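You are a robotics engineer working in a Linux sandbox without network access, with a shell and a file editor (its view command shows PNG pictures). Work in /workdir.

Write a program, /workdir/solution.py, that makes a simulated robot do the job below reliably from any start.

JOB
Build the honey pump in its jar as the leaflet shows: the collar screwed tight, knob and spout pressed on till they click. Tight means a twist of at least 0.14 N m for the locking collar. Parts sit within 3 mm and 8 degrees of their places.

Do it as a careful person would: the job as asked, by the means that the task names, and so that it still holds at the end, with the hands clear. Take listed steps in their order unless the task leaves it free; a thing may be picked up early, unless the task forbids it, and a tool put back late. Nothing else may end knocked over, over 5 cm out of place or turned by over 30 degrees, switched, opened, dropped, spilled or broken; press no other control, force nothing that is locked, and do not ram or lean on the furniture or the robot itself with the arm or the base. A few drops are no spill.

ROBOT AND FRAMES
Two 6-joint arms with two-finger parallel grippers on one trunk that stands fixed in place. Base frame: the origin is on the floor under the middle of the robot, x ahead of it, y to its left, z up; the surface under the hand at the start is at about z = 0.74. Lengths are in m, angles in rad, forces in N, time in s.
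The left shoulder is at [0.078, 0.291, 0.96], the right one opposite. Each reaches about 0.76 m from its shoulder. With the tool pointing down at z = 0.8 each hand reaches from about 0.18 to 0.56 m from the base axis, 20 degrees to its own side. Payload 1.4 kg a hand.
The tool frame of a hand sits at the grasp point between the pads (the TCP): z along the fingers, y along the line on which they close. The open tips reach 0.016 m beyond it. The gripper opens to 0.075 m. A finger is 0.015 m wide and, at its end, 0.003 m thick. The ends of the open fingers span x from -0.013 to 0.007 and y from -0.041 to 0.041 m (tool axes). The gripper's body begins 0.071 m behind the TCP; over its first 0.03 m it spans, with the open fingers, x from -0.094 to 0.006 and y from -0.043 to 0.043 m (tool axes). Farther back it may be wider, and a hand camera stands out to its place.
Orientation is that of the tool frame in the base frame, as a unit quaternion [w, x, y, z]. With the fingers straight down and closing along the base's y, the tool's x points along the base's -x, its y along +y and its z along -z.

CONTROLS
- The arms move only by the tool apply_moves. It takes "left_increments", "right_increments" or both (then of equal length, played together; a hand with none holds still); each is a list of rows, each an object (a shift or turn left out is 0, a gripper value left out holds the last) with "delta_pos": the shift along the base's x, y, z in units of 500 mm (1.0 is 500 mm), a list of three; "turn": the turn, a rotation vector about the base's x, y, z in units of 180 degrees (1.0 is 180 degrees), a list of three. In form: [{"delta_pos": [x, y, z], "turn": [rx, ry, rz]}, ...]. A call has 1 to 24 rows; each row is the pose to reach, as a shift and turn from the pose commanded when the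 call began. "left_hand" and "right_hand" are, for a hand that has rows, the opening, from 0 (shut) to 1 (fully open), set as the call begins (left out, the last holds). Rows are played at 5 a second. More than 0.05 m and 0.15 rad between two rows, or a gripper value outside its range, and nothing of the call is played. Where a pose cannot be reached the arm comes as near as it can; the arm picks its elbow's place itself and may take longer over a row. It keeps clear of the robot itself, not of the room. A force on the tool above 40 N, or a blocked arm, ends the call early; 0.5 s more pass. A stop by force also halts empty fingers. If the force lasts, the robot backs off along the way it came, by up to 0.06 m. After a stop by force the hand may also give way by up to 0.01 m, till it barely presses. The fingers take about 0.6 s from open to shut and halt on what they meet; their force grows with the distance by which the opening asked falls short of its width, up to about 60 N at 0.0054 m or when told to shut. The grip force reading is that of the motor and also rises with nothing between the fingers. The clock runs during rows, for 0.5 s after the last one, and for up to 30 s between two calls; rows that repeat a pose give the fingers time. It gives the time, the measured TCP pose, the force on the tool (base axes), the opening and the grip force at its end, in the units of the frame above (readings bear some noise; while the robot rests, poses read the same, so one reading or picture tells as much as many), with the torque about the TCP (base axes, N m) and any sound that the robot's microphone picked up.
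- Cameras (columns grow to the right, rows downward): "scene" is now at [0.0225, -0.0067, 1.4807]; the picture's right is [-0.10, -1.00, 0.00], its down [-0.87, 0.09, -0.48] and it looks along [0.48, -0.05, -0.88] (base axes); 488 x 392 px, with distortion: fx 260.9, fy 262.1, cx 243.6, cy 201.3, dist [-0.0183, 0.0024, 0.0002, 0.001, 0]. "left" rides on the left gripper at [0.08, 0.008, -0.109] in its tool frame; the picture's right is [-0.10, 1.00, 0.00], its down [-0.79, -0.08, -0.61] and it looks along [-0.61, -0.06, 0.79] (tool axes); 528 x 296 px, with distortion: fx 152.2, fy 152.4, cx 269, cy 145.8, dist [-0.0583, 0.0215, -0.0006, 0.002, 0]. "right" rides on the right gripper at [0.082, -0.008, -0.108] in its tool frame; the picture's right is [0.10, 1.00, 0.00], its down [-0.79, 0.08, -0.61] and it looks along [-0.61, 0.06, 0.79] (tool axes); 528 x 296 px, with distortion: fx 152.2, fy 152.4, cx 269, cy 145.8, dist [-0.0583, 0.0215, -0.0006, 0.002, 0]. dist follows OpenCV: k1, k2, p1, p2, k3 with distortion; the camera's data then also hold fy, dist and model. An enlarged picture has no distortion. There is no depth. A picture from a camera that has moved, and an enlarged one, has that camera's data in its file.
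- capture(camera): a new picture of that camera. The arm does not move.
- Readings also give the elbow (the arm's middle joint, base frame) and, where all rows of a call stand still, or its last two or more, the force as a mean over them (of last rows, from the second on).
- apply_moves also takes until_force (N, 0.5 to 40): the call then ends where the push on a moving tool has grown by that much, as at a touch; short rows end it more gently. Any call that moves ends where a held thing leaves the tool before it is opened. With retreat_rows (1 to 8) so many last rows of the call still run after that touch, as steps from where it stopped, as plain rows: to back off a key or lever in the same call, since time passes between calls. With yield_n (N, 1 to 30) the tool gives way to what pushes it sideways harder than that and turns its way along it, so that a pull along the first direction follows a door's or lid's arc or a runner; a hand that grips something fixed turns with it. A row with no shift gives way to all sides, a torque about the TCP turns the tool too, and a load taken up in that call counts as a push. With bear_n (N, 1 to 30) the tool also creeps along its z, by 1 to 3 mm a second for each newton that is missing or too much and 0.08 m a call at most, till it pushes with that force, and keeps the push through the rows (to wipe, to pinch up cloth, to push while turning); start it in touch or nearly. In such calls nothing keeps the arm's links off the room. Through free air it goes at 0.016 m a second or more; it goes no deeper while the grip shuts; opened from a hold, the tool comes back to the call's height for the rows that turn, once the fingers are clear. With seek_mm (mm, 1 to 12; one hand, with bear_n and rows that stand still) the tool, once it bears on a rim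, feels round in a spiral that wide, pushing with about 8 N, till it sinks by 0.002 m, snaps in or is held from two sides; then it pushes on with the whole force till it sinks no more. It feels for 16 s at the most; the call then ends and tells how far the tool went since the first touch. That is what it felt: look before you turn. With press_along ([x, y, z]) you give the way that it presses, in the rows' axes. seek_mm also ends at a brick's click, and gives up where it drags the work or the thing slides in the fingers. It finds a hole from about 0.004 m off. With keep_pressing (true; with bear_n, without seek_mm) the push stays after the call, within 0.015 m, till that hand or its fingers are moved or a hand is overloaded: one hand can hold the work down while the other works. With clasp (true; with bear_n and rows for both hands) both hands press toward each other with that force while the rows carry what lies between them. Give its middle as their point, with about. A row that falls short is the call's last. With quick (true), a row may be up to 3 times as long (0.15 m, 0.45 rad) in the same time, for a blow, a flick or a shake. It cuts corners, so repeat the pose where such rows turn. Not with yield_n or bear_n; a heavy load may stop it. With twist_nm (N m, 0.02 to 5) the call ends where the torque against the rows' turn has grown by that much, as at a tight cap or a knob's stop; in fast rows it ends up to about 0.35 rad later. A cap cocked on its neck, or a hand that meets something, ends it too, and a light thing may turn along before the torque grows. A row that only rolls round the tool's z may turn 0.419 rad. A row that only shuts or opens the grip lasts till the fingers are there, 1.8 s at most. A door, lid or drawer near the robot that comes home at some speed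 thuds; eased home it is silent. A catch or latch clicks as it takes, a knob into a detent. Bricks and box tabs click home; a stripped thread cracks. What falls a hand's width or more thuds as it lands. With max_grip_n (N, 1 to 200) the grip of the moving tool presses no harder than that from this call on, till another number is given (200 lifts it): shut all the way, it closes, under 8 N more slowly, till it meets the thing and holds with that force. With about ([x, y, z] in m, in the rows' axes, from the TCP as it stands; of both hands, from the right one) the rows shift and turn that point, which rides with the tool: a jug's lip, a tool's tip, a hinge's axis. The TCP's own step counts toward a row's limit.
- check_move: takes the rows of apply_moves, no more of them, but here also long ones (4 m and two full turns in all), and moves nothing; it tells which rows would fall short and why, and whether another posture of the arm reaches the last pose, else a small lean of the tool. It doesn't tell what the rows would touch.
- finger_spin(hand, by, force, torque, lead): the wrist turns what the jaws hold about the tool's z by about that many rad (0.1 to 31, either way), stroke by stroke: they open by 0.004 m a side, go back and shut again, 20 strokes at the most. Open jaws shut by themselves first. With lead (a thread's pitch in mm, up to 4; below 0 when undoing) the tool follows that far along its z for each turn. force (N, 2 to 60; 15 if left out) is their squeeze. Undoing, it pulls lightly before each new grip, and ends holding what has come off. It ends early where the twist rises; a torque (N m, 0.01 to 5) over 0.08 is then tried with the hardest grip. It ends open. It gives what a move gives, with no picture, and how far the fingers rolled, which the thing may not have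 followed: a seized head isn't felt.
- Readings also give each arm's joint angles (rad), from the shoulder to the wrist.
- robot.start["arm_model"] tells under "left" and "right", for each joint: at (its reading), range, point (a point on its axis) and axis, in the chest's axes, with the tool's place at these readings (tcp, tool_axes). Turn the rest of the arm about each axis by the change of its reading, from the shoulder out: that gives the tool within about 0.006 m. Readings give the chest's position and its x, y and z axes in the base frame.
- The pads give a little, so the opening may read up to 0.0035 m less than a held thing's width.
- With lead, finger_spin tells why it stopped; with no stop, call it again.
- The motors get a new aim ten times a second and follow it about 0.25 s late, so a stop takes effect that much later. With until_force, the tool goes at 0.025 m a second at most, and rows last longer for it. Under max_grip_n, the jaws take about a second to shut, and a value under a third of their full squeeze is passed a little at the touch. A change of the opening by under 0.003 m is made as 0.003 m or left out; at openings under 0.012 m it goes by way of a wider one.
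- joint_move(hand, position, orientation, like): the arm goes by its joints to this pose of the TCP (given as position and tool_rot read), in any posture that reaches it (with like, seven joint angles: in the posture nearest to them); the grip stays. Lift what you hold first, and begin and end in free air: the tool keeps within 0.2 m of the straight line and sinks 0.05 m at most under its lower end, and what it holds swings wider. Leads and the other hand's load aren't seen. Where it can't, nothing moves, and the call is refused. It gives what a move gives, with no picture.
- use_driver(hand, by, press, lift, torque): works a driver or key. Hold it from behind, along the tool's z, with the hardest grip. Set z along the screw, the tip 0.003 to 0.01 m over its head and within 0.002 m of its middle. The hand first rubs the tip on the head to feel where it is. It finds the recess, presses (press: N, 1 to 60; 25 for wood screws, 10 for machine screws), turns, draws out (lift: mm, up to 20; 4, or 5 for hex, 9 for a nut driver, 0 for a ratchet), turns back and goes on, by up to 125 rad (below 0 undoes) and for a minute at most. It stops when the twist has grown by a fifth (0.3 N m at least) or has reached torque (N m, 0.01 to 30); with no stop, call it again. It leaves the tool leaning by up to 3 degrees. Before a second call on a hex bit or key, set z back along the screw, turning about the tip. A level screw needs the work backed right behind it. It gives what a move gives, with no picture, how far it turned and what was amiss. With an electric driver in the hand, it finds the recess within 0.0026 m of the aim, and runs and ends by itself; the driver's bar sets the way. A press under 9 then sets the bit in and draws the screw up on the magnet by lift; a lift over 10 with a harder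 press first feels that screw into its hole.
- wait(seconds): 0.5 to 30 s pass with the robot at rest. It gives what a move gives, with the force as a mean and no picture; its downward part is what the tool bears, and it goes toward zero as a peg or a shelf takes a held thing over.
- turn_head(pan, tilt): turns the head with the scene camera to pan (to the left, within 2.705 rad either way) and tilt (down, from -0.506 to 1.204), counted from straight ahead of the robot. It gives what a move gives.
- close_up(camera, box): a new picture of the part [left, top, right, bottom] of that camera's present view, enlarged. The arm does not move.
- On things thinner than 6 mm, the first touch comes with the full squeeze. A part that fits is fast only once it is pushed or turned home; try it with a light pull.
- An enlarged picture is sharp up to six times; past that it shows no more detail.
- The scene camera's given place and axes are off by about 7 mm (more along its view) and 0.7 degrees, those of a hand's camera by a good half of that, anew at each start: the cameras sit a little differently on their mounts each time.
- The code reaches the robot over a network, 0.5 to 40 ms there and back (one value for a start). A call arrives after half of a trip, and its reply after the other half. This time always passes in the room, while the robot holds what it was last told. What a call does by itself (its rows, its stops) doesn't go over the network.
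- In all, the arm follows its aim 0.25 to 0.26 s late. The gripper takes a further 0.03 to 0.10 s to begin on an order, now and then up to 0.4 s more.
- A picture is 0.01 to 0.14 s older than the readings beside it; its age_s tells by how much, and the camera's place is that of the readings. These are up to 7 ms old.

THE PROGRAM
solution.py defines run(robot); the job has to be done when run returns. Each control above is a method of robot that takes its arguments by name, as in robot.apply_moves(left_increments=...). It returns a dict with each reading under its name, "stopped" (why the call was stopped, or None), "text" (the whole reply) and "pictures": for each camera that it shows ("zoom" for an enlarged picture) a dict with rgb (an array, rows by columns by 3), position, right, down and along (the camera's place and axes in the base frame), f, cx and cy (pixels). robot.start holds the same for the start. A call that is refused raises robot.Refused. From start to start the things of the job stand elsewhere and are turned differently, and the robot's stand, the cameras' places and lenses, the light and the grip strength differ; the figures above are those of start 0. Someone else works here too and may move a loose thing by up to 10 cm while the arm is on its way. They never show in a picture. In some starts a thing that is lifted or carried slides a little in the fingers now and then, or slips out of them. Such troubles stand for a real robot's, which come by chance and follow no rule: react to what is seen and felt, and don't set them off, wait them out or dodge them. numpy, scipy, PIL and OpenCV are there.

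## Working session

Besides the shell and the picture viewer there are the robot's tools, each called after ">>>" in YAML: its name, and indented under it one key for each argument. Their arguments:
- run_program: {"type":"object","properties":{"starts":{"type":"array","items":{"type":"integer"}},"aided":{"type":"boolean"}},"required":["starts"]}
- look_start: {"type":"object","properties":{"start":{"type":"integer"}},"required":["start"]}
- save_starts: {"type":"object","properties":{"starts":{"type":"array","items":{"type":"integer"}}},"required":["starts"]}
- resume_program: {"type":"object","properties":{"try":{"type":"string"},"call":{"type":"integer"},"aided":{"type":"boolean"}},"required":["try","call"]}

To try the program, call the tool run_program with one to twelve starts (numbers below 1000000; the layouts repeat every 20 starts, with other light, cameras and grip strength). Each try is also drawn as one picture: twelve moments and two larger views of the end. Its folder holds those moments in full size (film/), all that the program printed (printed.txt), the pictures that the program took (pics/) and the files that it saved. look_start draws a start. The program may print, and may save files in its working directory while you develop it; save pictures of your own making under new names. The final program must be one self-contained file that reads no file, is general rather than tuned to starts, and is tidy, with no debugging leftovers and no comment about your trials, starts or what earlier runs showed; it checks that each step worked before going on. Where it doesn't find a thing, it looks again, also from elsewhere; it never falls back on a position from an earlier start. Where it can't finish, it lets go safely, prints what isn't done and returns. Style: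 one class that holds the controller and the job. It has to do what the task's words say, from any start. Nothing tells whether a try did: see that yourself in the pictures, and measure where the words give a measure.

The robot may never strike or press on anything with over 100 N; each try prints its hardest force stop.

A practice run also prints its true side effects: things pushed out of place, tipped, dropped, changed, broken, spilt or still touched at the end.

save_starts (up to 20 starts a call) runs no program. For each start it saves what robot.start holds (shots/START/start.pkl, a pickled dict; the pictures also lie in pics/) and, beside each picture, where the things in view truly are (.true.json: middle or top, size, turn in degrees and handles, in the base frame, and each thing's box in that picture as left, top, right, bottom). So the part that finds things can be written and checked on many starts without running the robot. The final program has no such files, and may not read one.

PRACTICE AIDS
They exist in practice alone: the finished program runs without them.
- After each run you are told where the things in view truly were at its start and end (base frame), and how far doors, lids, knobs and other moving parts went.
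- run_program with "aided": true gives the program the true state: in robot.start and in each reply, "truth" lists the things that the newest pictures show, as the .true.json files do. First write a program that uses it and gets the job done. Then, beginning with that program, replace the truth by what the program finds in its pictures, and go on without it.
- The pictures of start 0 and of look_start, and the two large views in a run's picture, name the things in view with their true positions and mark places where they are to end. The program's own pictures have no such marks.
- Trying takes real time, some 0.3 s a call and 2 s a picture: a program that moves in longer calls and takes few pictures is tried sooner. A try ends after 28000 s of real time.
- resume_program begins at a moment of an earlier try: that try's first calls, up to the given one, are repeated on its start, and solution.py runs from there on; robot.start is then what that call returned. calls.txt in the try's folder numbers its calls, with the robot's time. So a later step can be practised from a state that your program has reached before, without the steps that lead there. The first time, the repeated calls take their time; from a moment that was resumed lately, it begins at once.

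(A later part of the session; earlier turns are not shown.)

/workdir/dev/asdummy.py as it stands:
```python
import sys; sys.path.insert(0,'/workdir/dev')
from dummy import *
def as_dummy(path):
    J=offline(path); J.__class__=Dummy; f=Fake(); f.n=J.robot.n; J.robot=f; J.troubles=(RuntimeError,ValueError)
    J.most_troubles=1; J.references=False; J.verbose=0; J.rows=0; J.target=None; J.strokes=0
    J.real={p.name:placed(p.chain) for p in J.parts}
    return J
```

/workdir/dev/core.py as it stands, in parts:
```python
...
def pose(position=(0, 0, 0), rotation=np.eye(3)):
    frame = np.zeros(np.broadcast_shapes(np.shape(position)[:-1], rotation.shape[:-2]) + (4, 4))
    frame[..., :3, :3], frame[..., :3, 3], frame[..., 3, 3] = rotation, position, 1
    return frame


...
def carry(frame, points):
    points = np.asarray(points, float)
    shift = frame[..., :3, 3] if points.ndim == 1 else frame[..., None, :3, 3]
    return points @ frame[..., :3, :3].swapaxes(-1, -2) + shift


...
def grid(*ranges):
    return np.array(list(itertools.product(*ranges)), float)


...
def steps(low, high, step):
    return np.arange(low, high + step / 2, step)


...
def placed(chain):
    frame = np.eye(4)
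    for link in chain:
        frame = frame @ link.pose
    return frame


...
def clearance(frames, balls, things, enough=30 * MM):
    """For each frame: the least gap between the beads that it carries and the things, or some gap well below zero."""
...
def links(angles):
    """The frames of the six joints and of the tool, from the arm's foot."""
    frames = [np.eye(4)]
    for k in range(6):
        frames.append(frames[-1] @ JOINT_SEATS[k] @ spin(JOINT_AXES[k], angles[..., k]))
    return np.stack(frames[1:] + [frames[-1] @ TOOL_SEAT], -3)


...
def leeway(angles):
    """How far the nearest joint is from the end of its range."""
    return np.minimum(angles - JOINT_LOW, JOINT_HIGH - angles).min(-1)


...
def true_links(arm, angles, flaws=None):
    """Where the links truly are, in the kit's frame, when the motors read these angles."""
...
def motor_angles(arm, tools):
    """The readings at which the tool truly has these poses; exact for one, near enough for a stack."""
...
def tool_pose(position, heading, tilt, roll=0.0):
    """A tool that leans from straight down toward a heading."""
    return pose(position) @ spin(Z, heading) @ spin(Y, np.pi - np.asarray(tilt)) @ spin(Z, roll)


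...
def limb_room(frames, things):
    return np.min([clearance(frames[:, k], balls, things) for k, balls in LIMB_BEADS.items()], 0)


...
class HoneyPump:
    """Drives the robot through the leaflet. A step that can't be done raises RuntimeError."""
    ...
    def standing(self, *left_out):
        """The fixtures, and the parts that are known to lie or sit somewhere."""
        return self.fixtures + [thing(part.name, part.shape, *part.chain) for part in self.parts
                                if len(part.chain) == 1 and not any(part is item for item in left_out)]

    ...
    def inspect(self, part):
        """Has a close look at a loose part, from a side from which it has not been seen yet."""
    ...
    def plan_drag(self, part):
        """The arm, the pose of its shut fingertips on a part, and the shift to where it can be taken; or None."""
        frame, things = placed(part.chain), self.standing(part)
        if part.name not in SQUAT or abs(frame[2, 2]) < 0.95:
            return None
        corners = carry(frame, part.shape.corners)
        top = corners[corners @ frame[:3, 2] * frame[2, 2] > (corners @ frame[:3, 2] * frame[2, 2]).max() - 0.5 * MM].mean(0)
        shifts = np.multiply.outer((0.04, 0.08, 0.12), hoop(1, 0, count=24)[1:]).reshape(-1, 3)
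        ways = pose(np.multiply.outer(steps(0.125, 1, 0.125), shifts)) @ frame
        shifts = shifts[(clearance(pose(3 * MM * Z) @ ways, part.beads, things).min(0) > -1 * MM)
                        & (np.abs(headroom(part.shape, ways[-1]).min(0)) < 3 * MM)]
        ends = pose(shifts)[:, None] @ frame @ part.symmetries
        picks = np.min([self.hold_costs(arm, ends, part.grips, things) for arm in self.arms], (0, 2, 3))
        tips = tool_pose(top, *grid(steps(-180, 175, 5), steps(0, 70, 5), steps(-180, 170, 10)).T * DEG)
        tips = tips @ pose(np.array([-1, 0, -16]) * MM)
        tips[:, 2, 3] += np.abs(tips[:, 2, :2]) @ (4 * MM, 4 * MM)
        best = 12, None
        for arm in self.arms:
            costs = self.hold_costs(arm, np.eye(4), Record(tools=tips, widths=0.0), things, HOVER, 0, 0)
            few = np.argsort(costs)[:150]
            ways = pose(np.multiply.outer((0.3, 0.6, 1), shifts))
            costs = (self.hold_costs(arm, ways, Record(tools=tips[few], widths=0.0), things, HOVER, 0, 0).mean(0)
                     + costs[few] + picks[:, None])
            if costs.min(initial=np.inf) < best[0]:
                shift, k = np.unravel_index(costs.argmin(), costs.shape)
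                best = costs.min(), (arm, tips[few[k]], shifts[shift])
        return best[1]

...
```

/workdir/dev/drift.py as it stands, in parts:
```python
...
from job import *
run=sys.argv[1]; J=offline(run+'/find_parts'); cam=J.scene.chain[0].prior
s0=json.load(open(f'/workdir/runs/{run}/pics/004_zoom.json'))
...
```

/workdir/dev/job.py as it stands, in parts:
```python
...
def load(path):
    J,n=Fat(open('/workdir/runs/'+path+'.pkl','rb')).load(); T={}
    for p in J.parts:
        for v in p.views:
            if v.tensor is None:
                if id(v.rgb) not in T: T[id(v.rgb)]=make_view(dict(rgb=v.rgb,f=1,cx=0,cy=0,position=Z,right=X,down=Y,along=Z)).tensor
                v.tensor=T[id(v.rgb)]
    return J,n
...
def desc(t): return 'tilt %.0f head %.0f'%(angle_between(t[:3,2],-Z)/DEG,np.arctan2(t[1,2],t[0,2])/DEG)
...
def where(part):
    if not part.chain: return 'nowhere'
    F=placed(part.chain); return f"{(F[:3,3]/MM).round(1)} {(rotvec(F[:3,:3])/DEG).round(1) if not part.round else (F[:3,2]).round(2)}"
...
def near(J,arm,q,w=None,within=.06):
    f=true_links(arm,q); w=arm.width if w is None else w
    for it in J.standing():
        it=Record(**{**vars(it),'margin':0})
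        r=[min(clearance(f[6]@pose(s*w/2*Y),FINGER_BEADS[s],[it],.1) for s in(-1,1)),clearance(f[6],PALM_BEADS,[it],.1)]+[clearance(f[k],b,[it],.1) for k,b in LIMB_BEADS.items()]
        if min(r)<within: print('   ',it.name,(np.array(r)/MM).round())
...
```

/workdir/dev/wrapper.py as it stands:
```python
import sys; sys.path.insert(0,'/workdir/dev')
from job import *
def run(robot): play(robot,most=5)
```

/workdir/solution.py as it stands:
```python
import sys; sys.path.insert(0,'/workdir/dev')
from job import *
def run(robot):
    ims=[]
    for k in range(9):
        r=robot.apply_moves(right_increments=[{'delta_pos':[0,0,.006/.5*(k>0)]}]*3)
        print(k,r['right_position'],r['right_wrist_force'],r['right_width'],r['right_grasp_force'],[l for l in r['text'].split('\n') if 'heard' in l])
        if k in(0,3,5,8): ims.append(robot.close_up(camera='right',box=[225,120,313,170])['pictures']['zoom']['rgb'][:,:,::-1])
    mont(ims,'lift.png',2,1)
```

>>> resume_program:
  try: "052_start1"
  call: 160

```text
start 1: the program ran to its end; ended at 245 s after 13 calls; force stops 0; side effects: hp ball is still touched; picture: runs/053_start1/film.png
truly, at the start (base frame, m): pump body middle [0.669, 0.083, 0.81], turned 71.0 degrees; valve ball middle [0.44, 0.12, 0.768], turned -90.0 degrees; valve ball middle [0.44, 0.03, 0.768], turned -90.0 degrees; pump spring middle [0.477, 0.053, 0.781], turned 20.0 degrees; pump plunger middle [0.496, 0.197, 0.782], turned 69.0 degrees; jar lid middle [0.547, -0.312, 0.768], turned 93.0 degrees; portion ring middle [0.381, -0.305, 0.745], turned 59.0 degrees; locking collar middle [0.45, -0.331, 0.767], turned -20.0 degrees; pump knob middle [0.385, -0.04, 0.761], turned -153.0 degrees; pump spout middle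 [0.392, -0.21, 0.766], turned 19.0 degrees; honey jar middle [0.565, -0.085, 0.799], turned -90.0 degrees; pump board middle [0.535, -0.085, 0.77], turned -90.0 degrees
truly, at the end (base frame, m): pump body middle [0.565, -0.085, 0.814], turned -90.0 degrees; valve ball middle [0.437, 0.116, 0.797], turned -90.0 degrees; pump spring middle [0.477, 0.053, 0.781], turned 21.0 degrees; pump plunger middle [0.496, 0.197, 0.782], turned 69.0 degrees; jar lid middle [0.547, -0.312, 0.768], turned 93.0 degrees; pump knob middle [0.385, -0.04, 0.761], turned -154.0 degrees; pump board middle [0.535, -0.085, 0.77], turned -90.0 degrees; honey jar middle [0.565, -0.085, 0.799], turned -90.0 degrees; pump leaflet middle [0.852, -0.062, 0.873], turned -97.0 degrees
0 [0.437, 0.1153, 0.7766] [-1.1, -0.3, 0.9] 0.0149 21.7 []
1 [0.437, 0.1153, 0.777] [-1.3, 0.1, -1.5] 0.0149 21.5 []
2 [0.437, 0.1152, 0.7774] [-0.5, 1.2, -1.9] 0.0149 22.1 []
3 [0.4369, 0.115, 0.7778] [0.8, 1.5, -2.9] 0.0149 21.6 []
4 [0.4364, 0.1151, 0.7785] [2.2, 3.4, -5.5] 0.0149 21.3 []
5 [0.4347, 0.1128, 0.7908] [-0.2, 1.3, -1.7] 0.0149 22.1 []
6 [0.4332, 0.1111, 0.7947] [-1.2, 0.4, -0.6] 0.0149 21.7 []
7 [0.4336, 0.1115, 0.801] [-0.6, -0.1, -0.2] 0.0149 21.7 []
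8 [0.4337, 0.1119, 0.8066] [-0.6, 0.2, -0.9] 0.0149 20.9 []
```

```bash
cd /workdir; cp dev/wrapper.py solution.py
grep -h "confirm" runs/05[01]_*/log.txt | awk '{n=$3; i=5; if($4=="ball"){n="ball"; i=6}; print n, $i, $(i+2), ($NF=="GONE"?"GONE":"")}' | sort -k1,1 -k3,3n | awk '{if($1!=p){printf "\n%s: ",$1; c=0}; p=$1; if(c++<9) printf "%s/%s%s ",$2,$3,$4}'; echo; grep -h "GONE" runs/05[01]_*/log.txt | cut -c1-100; ./lg 051_start2 150 330 170 | grep -v "line_up" | tail -32
```

```text
ball: 0.23/0.68 0.35/0.73 0.31/0.79 0.50/0.79 0.51/0.82 0.50/0.83 0.33/0.84 0.49/0.85 0.54/0.85 
body: -0.10/0.09GONE 0.01/0.25GONE 0.17/0.45 0.11/0.53 0.11/0.54 0.21/0.54 0.24/0.56 0.25/0.59 0.08/0.61 
collar: 0.29/0.35 0.28/0.36 0.36/0.43 0.34/0.44 0.28/0.53 0.40/0.57 0.26/0.63 0.35/0.63 0.37/0.63 
knob: -0.25/0.00GONE -0.03/0.02GONE 0.00/0.12GONE 0.18/0.18 0.34/0.30 0.24/0.42 0.05/0.44 0.35/0.46 0.18/0.48 
lid: 0.22/0.47 0.15/0.49 0.17/0.50 0.16/0.54 0.19/0.56 0.21/0.56 0.20/0.57 0.23/0.57 0.19/0.59 
plunger: -0.19/0.00GONE -0.20/0.00GONE -0.20/0.00GONE -0.20/0.00GONE -0.20/0.00GONE -0.20/0.00GONE -0.20/0.00GONE -0.20/0.00GONE -0.20/0.00GONE 
ring: -0.02/0.13GONE 0.23/0.23 0.29/0.39 0.32/0.43 0.52/0.44 0.42/0.46 0.60/0.52 0.73/0.61 0.70/0.62 
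spout: -0.10/0.08GONE 0.05/0.45 0.13/0.56 0.16/0.58 0.22/0.64 0.22/0.64 0.20/0.66 0.26/0.68 0.27/0.72 
spring: 0.04/0.33GONE 0.10/0.33 0.16/0.37 -0.01/0.38GONE 0.20/0.39 0.03/0.40 0.29/0.40 0.14/0.43 0.20/0.44 
[265] confirm plunger left -0.20 agree 0.00  GONE
[299] confirm plunger left -0.20 agree 0.00  GONE
[335] confirm plunger left -0.20 agree 0.00  GONE
[368] confirm plunger left -0.19 agree 0.00  GONE
[406] confirm plunger left -0.20 agree 0.00  GONE
[442] confirm plunger left -0.20 agree 0.00  GONE
[474] confirm plunger left -0.20 agree 0.03  GONE
[508] confirm plunger left -0.20 agree 0.00  GONE
[540] confirm plunger left -0.20 agree 0.01  GONE
[562] confirm plunger right -0.00 agree 0.23  GONE
[598] confirm plunger left -0.20 agree 0.00  GONE
[631] confirm plunger left -0.20 agree 0.00  GONE
[664] confirm plunger left -0.20 agree 0.00  GONE
[686] confirm plunger right 0.03 agree 0.24  GONE
[720] confirm plunger left -0.20 agree 0.00  GONE
[169] confirm spring left -0.01 agree 0.38  GONE
[551] confirm knob right -0.03 agree 0.02  GONE
[588] confirm knob right -0.25 agree 0.00  GONE
[691] confirm ring right -0.02 agree 0.13  GONE
[36] confirm body left 0.01 agree 0.25  GONE
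[172] confirm spring left 0.04 agree 0.33  GONE
[674] confirm spout left -0.10 agree 0.08  GONE
[109] confirm body right -0.10 agree 0.09  GONE
[665] confirm knob right 0.00 agree 0.12  GONE
[209] !! ['the left tool went since the first touch: [-0.0009, -0.0002, -0.001]'] 
[216] measure spring slip [0.3 0.1 -0.6 -0.6 -1.3 0.8] at [-0.5 24.1 127.6] [0.1 -1.2] agree [0.51 0.56 0.45] host [0.1 -0.9 3.7] [-0.1 0.1 0.1]
[218] !! ['left hand out of reach, approached as far as the arm can: row 1 (row 1: joint 6 at its end (1 is at the shoulder); short by 0.025 m and 0.052 rad)'] [array([-0
[220] !! ['left hand out of reach, approached as far as the arm can: row 2 (row 2: joint 6 at its end (1 is at the shoulder); short by 0.009 m and 0.017 rad)'] [array([-0
[222] !! ['left hand out of reach, approached as far as the arm can: row 4 (row 4: joint 6 at its end (1 is at the shoulder); short by 0.011 m and 0.017 rad)'] [array([-0
[225] !! ['left hand out of reach, approached as far as the arm can: row 1 (row 1: joint 6 at its end (1 is at the shoulder); short by 0.023 m and 0.052 rad)'] [array([-0
[227] !! ['left hand out of reach, approached as far as the arm can: row 3 (row 3: joint 6 at its end (1 is at the shoulder); short by 0.019 m and 0.035 rad)'] [array([-0
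[229] !! ['left hand out of reach, approached as far as the arm can: row 4 (row 4: joint 6 at its end (1 is at the shoulder); short by 0.01 m and 0.017 rad)'] [array([-0.
[235] measure spring slip [0.7 0.2 0.8 -0.7 -1.7 1.7] at [0.8 21.3 127.] [-1.1 -2.] agree [0.53 0.51 0.39] host [0.1 -1.1 3.8] [-0.1 0.1 -0.]
[236] !! ['left hand out of reach, approached as far as the arm can: row 2 (row 2: joint 6 at its end (1 is at the shoulder); short by 0.004 m and 0.035 rad)'] [array([-0
[238] !! ['left hand out of reach, approached as far as the arm can: row 2 (row 2: joint 6 at its end (1 is at the shoulder); short by 0.004 m and 0.035 rad)'] [array([-0
[240] !! ['left hand out of reach, approached as far as the arm can: row 3 (row 3: joint 6 at its end (1 is at the shoulder); short by 0.005 m and 0.052 rad)'] [array([-0
[242] !! ['left hand out of reach, approached as far as the arm can: row 2 (row 2: joint 6 at its end (1 is at the shoulder); short by 0.005 m and 0.017 rad)'] [array([-0
[252] set_down True [-122.5 65.1 2.] [-0.01 0.01 1.] ()
[257] confirm spring left 0.29 agree 0.50 294.0/-90 [0.1 -0. -2. 0.4 -0.8 -31.6]
[257] plan spring left [1.32 0.55] w 22.0 tilt 45 head -47 at [-122.5 65.2 0.] [0. -0. 1.] 1s
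[261] confirm spring left 0.03 agree 0.40 293.8/-90 [1.6 0.7 -0. -0. 0. 0.5]
[268] grasp 22.0 -> 21.7 16N
[272] measure spring slip [-3.3 -0. 1.4 0.5 0.2 0.8] at [-123.7 66.6 45.6] [0.2 -0.5] agree [0.63 0.5]
[272] put spring left tilt 45 head -29 30.0 cost 0.7
[279] measure spring slip [0.4 -0.1 0.1 1.3 0.4 1.5] at [-0.3 18.8 140.2] [0.3 -0.1] agree [0.61 0.56 0.63] host [0.4 -1.2 3.8] [-0.1 0.1 0.1]
[290] measure spring slip [-0. -0.1 0. 0.4 0.3 0.5] at [0.7 19.2 120.6] [0.1 -0.2] agree [0.61 0.58 0.58] host [0.1 -1.3 3.8] [-0.1 0.1 0.1]
[292] in, offset [0.3 0.6 -28.8] helpers 1
[298] peer spring True n 73 spot 18 rim 174/182 ratio 0.11 eye [0. 19. 286.]
[298] DONE install_spring t=416
[301] confirm plunger left 0.29 agree 0.69 1.1/0 [0.2 0.2 0. -0. -0. -157.]
[301] plan plunger left [1.32 0.78] w 9.7 tilt 53 head 49 at [-162.7 250.7 0.] [-0. -0. 1.] 0s
[306] confirm plunger left 0.27 agree 0.74 1.0/0 [-0.1 -0.1 -0. 0. -0. 0.]
[312] grasp 9.7 -> 9.0 59N
[316] measure plunger slip [-0.5 -0.3 0.5 -0.2 0. 0.3] at [-161.1 250.1 48.1] [0.3 0.1] agree [0.72 0.68]
[316] put plunger left tilt 52 head -30 35.0 cost 0.5
[323] measure plunger slip [0.2 0.4 0. 0.2 -0.3 -0.3] at [1.8 19.4 142.2] [-0. 0.8] agree [0.84 0.7 0.84] host [0.3 -1.3 3.9] [-0.1 0.1 -0.]
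```

```bash
cd /workdir; ./lg 051_start2 165 250 330 | grep -v "out of reach" | cut -c1-200; grep "out of reach" runs/051_start2/log.txt | head -1 | cut -c180-330; ./lg 051_start2 330 500 170 | grep -v "line_up" | tail -14
```

```text
[169] measure spring slip [0.1 -0.2 -0.8 -1.7 -4. 0.2] at [-0.3 25.6 141.] [-0.3 -2.8] agree [0.57 0.55 0.56] host [0.2 0.5 3.5] [-0. 0. -0.5]
[173] line_up 3 [-2.6 -1.5 -1.2] -> [0.4 -0.1 -0.7]
[178] measure spring slip [0.4 -0.8 1.3 -1.5 0.9 -0.3] at [0.1 18.1 120.] [1.2 0.9] agree [0.54 0.59 0.52] host [0.2 0.3 3.5] [-0. 0. -0.1]
[186] line_up 8 [-0.2 -2.3 -0.5] -> [-1.2 -0.8 0.9]
[191] measure spring slip [-0. 0.5 -0.5 -0.4 -2.5 0.6] at [-1.1 22.4 121.9] [0. -2.6] agree [0.57 0.5 0.42] host [0.1 0.3 3.6] [-0.1 0.1 -0.]
[199] line_up 8 [-1.2 1.9 1.4] -> [0.2 1.1 1.4]
[204] measure spring slip [-0.4 -0.9 -0.4 -1.4 1. 0.4] at [0.9 21.4 122.6] [0.3 1.] agree [0.52 0.53 0.49] host [-0. 0.4 3.7] [-0.1 0.1 0.2]
[207] line_up 3 [0.8 0.9 2.] -> [-0. -0.4 0.6]
[209] !! ['the left tool went since the first touch: [-0.0009, -0.0002, -0.001]'] 
[216] measure spring slip [0.3 0.1 -0.6 -0.6 -1.3 0.8] at [-0.5 24.1 127.6] [0.1 -1.2] agree [0.51 0.56 0.45] host [0.1 -0.9 3.7] [-0.1 0.1 0.1]
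[230] line_up 14 [-0.7 4.8 6.9] -> [0.2 1.7 6.2]
[235] measure spring slip [0.7 0.2 0.8 -0.7 -1.7 1.7] at [0.8 21.3 127.] [-1.1 -2.] agree [0.53 0.51 0.39] host [0.1 -1.1 3.8] [-0.1 0.1 -0.]
[243] line_up 8 [0.4 2.1 6.3] -> [-1.8 4.6 6.5]
[243] TROUBLE install_spring RuntimeError('the left hand has met something') line_up < align < put < install
2,  1.17,  0.66, -0.93, -2.06]), array([ 0.66,  0.3 ,  2.16, -0.35, -0.38,  1.35])]
[482] TROUBLE install_collar RuntimeError('no hand can get at the collar') pick < bring < install
[486] confirm collar right 0.28 agree 0.36 0.9/0 [0. 0. 0. 0. -0. -0.1]
[486] plan collar left [inf inf] w 42.3 tilt 180 head -28 at [140.8 -21.7 -14.] [0. -0. 1.] 7s
[486] plan_drag None 0s
[486] TROUBLE install_collar RuntimeError('no hand can get at the collar') pick < bring < install
[490] confirm collar right 0.29 agree 0.35 0.9/0 [0.1 0.1 -0. -0. 0. -0.1]
[490] plan collar left [inf inf] w 42.3 tilt 180 head -28 at [140.8 -21.6 -14.] [0. -0. 1.] 7s
[490] plan_drag None 0s
[490] TROUBLE install_collar RuntimeError('no hand can get at the collar') pick < bring < install
Traceback (most recent call last):
RuntimeError: no hand can get at the collar
During handling of the above exception, another exception occurred:
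Traceback (most recent call last):
KeyError: 'too many troubles'
```

```bash
cd /workdir; export OMP_NUM_THREADS=1 OPENBLAS_NUM_THREADS=1; ./lg 051_start2 140 169 200; cat > /tmp/d1.py <<'E'
import sys; sys.path.insert(0,'/workdir/dev')
from asdummy import *
J=as_dummy('051_start2/lid'); part=J.kit.collar
import inspect
src=inspect.getsource(HoneyPump.plan_drag).replace('best = 12, None','best = 1e9, None').replace('return best[1]','print(len(shifts),np.round(picks,1),best[0]); return best[1]')
import textwrap; ns=dict(vars(core)); exec(textwrap.dedent(src),ns)
r=ns['plan_drag'](J,part); print(r and (r[0].name,desc(r[1]),r[2]/MM))
if r: near(J,r[0],motor_angles(r[0],r[1]),0); print(motor_angles(r[0],r[1]))
print([(p.name,where(p)) for p in J.parts if not p.done])
E
python3 /tmp/d1.py
```

```text
[140] confirm spring left 0.16 agree 0.37 2.9/-0 [-0.7 0.1 1.7 -0.1 -1.2 -0.2]
[140] plan spring left [4.73 1.82] w 22.0 tilt 38 head -10 at [169. 195.1 -3.1] [-1. 0.05 0.] 0s
[144] confirm spring left 0.20 agree 0.49 2.0/-0 [1.2 -0.1 3.4 0.2 2.5 -1.7]
[146] line_up 1 [0.2 2.5 1.6] -> [0.3 -0.2 0.4]
[155] line_up 8 [1.7 0.1 1.7] -> [0.5 -1.2 0.9]
[157] grasp 22.0 -> 21.6 15N
[161] measure spring slip [-2.8 -0. -0.4 0.7 3. 1.] at [161.7 195.3 27.] [-57.1 1.1] agree [0.62 0.52]
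[161] put spring left tilt 49 head -91 30.0 cost 2.2
[169] measure spring slip [0.1 -0.2 -0.8 -1.7 -4. 0.2] at [-0.3 25.6 141.] [-0.3 -2.8] agree [0.57 0.55 0.56] host [0.2 0.5 3.5] [-0. 0. -0.5]
12 [inf inf inf inf inf inf inf inf inf inf 5.9 1.2] 17.15751578936631
('right', 'tilt 55 head 35', array([  -0., -120.,    0.]))
    board [ 18.   6. 100. 100. 100.]
    stands [ 25.   9. 100. 100.  92.]
    jar [ 17.   2. 100.  81.  18.]
    table [ 27.  20. 100. 100. 100.]
    room [ 49.  65. 100. 100. 100.]
    trunk [100. 100.  34. 100. 100.]
    body [ 46.  37. 100.  62.  28.]
    plunger [ 49.  38. 100. 100.  46.]
    lid [ 15.   0. 100.  63.  13.]
    collar [  1.  41. 100. 100.  96.]
    spout [100.  49. 100. 100. 100.]
[0.3901 1.4379 0.5243 0.2268 0.1598 0.0459]
[('collar', '[140.4 -21.7 -14. ] [ 0. -0.  1.]'), ('ring', '[ -41.2 -231.7   11. ] [-0.  0. -1.]'), ('knob', '[-173.2   18.1   -2.8] [-0.63 -0.05  0.78]'), ('spout', '[-96.3 -48.4  15.6] [-89.3  65.  -49.8]')]
```

```bash
cd /workdir; export OMP_NUM_THREADS=1 OPENBLAS_NUM_THREADS=1; cat > /tmp/d2.py <<'E'
import sys; sys.path.insert(0,'/workdir/dev')
from asdummy import *
for st in 'find_parts','lid':
  J=as_dummy('051_start2/'+st); part=J.kit.collar; things=J.standing(part); top=carry(placed(part.chain),(0,0,.026)); rng=np.random.default_rng(0)
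  arm=J.arms[1]
  for off in (0,0),(-10,0),(0,-10),(-8,-8),(-12,-8):
    P_=grid(steps(0,90,5),steps(0,90,5),steps(-180,170,10))
    for it in range(5):
        tips=tool_pose(top+np.r_[off,0]*MM,*P_.T*DEG)@pose(np.array([-1,0,-16])*MM); tips[:,2,3]+=np.abs(tips[:,2,:2])@(4*MM,4*MM)
        q=motor_angles(arm,tips); ok=leeway(q)>.04; P_,tips,q=P_[ok],tips[ok],q[ok]
        g=np.minimum(clearance(tips,PALM_BEADS,things,.05),limb_room(true_links(arm,q),things)); o=np.argsort(-g)[:30]
        best=P_[o[0]],g[o[0]]/MM,q[o[0]]
        P_=np.repeat(P_[o],100,0)+rng.normal(0,3/(it+1),(3000,3))
    print(st,off,best[0].round(),best[1].round(1),best[2].round(2))
E
python3 /tmp/d2.py; python3 - <<'E'
import pickle
s=pickle.load(open('/workdir/shots/2/start.pkl','rb'))
for j in s['arm_model']['right']['joints'] if 'joints' in s['arm_model']['right'] else s['arm_model']['right'].items(): print(j)
E
```

```text
find_parts (0, 0) [ 41.  52. 108.] 6.1 [0.29 1.53 0.49 0.26 0.31 1.61]
find_parts (-10, 0) [ 46.  53. 106.] 4.2 [0.28 1.53 0.5  0.27 0.38 1.51]
find_parts (0, -10) [ 40.  50. 107.] 9.0 [0.28 1.52 0.49 0.31 0.29 1.58]
find_parts (-8, -8) [ 46.  53. 108.] 7.7 [0.26 1.53 0.5  0.28 0.39 1.54]
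find_parts (-12, -8) [ 46.  51. 106.] 7.4 [0.27 1.52 0.5  0.32 0.38 1.5 ]
lid (0, 0) [39. 56. 17.] 4.7 [0.37 1.46 0.49 0.23 0.23 0.11]
lid (-10, 0) [49. 59. 32.] 4.0 [0.31 1.48 0.49 0.21 0.44 0.26]
lid (0, -10) [40. 55. 21.] 7.8 [0.34 1.46 0.49 0.25 0.26 0.16]
lid (-8, -8) [48. 58. 34.] 6.9 [0.3  1.48 0.49 0.22 0.43 0.29]
lid (-12, -8) [52. 61. 43.] 7.4 [0.28 1.5  0.5  0.19 0.52 0.4 ]
('at', [0.74438, 0.244, 0.0, 1.48388, 1.40185, 1.55788, 0.74194])
('range', [[-2.58309, 3.01942], [-1.53589, 2.05949], [0.0, 0.0], [0.03491, 3.05433], [-1.53589, 1.53589], [0.03491, 3.10669], [-2.05949, 2.05949]])
('point', [[0.06, -0.3, -0.0409], [0.0747, -0.2864, 0.0], [0.0747, -0.2864, 0.0], [0.1216, -0.2432, 0.2562], [0.3065, -0.0729, 0.2771], [0.3362, -0.0456, 0.2036], [0.3072, -0.0717, 0.1678]])
('axis', [[0.0, 0.0, 1.0], [-0.6775, 0.7356, 0.0], [0.0, 0.0, 0.0], [-0.6775, 0.7356, 0.0], [-0.6775, 0.7356, 0.0], [-0.7355, -0.6774, -0.0119], [0.0, 0.0176, -0.9998]])
('slides', [False, False, False, False, False, False, False])
('tcp', [0.2632, -0.0695, 0.0369])
('tool_axes', [[-1.0, -0.0025, 0.0], [-0.0025, 0.9998, 0.0176], [0.0, 0.0176, -0.9998]])
```

```bash
cd /workdir; export OMP_NUM_THREADS=1 OPENBLAS_NUM_THREADS=1; cat > /tmp/d3.py <<'E'
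import sys; sys.path.insert(0,'/workdir/dev')
from asdummy import *
J=as_dummy('051_start14/plunger'); arm=J.arms[1]
for q in [1.12,0.94,2.01,-0.92,-1.24,0.44],[1.18,0.88,2.06,-0.79,-1.3,0.57]:
    q=np.array(q); near(J,arm,q,.0235); f=arm.shoulder@links(q); print((f[:,:3,3]/MM).round()); 
    for k,b in LIMB_BEADS.items(): print(k,(carry(f[k],b[:,:3])/MM).round()[[0,-1]].tolist())
    print('palm',(carry(f[6],PALM_BEADS[-12:,:3])/MM).round().tolist())
E
python3 /tmp/d3.py; grep -h "robot's body\|leant" runs/0[345]*/log.txt | cut -c1-330 | sed 's/  */ /g'
```

```text
    board [ 23.  52. 100. 100. 100.]
    table [ 36.  42. 100. 100.  62.]
    trunk [100.  41.  81.   8.  35.]
    spout [ 29.  38. 100. 100.  87.]
[[  60. -300.  960.]
 [  69. -282.  960.]
 [ 162.  -90. 1116.]
 [ 208.    5.  887.]
 [ 236.   65.  854.]
 [ 236.   65.  854.]
 [ 393.   41.  786.]]
1 [[102.0, -213.0, 1016.0], [153.0, -108.0, 1101.0]]
2 [[170.0, -72.0, 1104.0], [206.0, 1.0, 909.0]]
3 [[235.0, 61.0, 846.0], [252.0, 96.0, 924.0]]
palm [[337.0, 61.0, 880.0], [341.0, 85.0, 880.0], [294.0, 56.0, 845.0], [262.0, 61.0, 850.0], [233.0, 65.0, 854.0], [307.0, 54.0, 886.0], [276.0, 59.0, 804.0], [272.0, 59.0, 782.0], [269.0, 60.0, 760.0], [266.0, 60.0, 738.0], [266.0, 53.0, 716.0], [268.0, 67.0, 716.0]]
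    board [ 28.  76. 100. 100. 100.]
    table [ 40.  47. 100. 100.  81.]
    trunk [100.  15.  85. -10.   9.]
    spout [ 36.  60. 100. 100. 100.]
[[  60. -300.  960.]
 [  68. -282.  960.]
 [ 145.  -93. 1128.]
 [ 186.    6.  900.]
 [ 210.   64.  860.]
 [ 210.   64.  860.]
 [ 366.   38.  792.]]
1 [[95.0, -214.0, 1020.0], [138.0, -111.0, 1113.0]]
2 [[153.0, -75.0, 1117.0], [184.0, 2.0, 922.0]]
3 [[208.0, 59.0, 853.0], [226.0, 103.0, 925.0]]
palm [[311.0, 59.0, 885.0], [314.0, 83.0, 886.0], [267.0, 54.0, 851.0], [235.0, 59.0, 856.0], [206.0, 64.0, 860.0], [281.0, 52.0, 892.0], [249.0, 58.0, 809.0], [246.0, 58.0, 788.0], [242.0, 59.0, 766.0], [239.0, 60.0, 744.0], [239.0, 53.0, 722.0], [241.0, 67.0, 722.0]]
[240] !! ["right hand out of reach, approached as far as the arm can: row 13 (row 13: the arm would meet the robot's body; short by 0.013 m and 0.035 rad)"] [array([ 0.8 , 0.09, 1.52, 1.39, -0.02, 0.01]), array([-0.36, -0.07, 2.95, -0.53, 0.44, -0.44])]
[268] !! ["right hand out of reach, approached as far as the arm can: row 23 (row 23: the arm would meet the robot's body; short by 0.011 m and 0.017 rad)"] [array([0.82, 0.05, 1.56, 1.37, 0. , 0.01]), array([ 1.12, 0.94, 2.01, -0.92, -1.24, 0.44])]
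[271] !! ["right hand out of reach, approached as far as the arm can: row 8 (row 8: the arm would meet the robot's body; short by 0.006 m and 0.0 rad)", 'the right forearm leant on something, up to 6 N'] [array([0.82, 0.05, 1.56, 1.38, 0. , 0.01]), array([ 1.18, 0.88, 2.06, -0.79, -1.3 , 0.57])]
```

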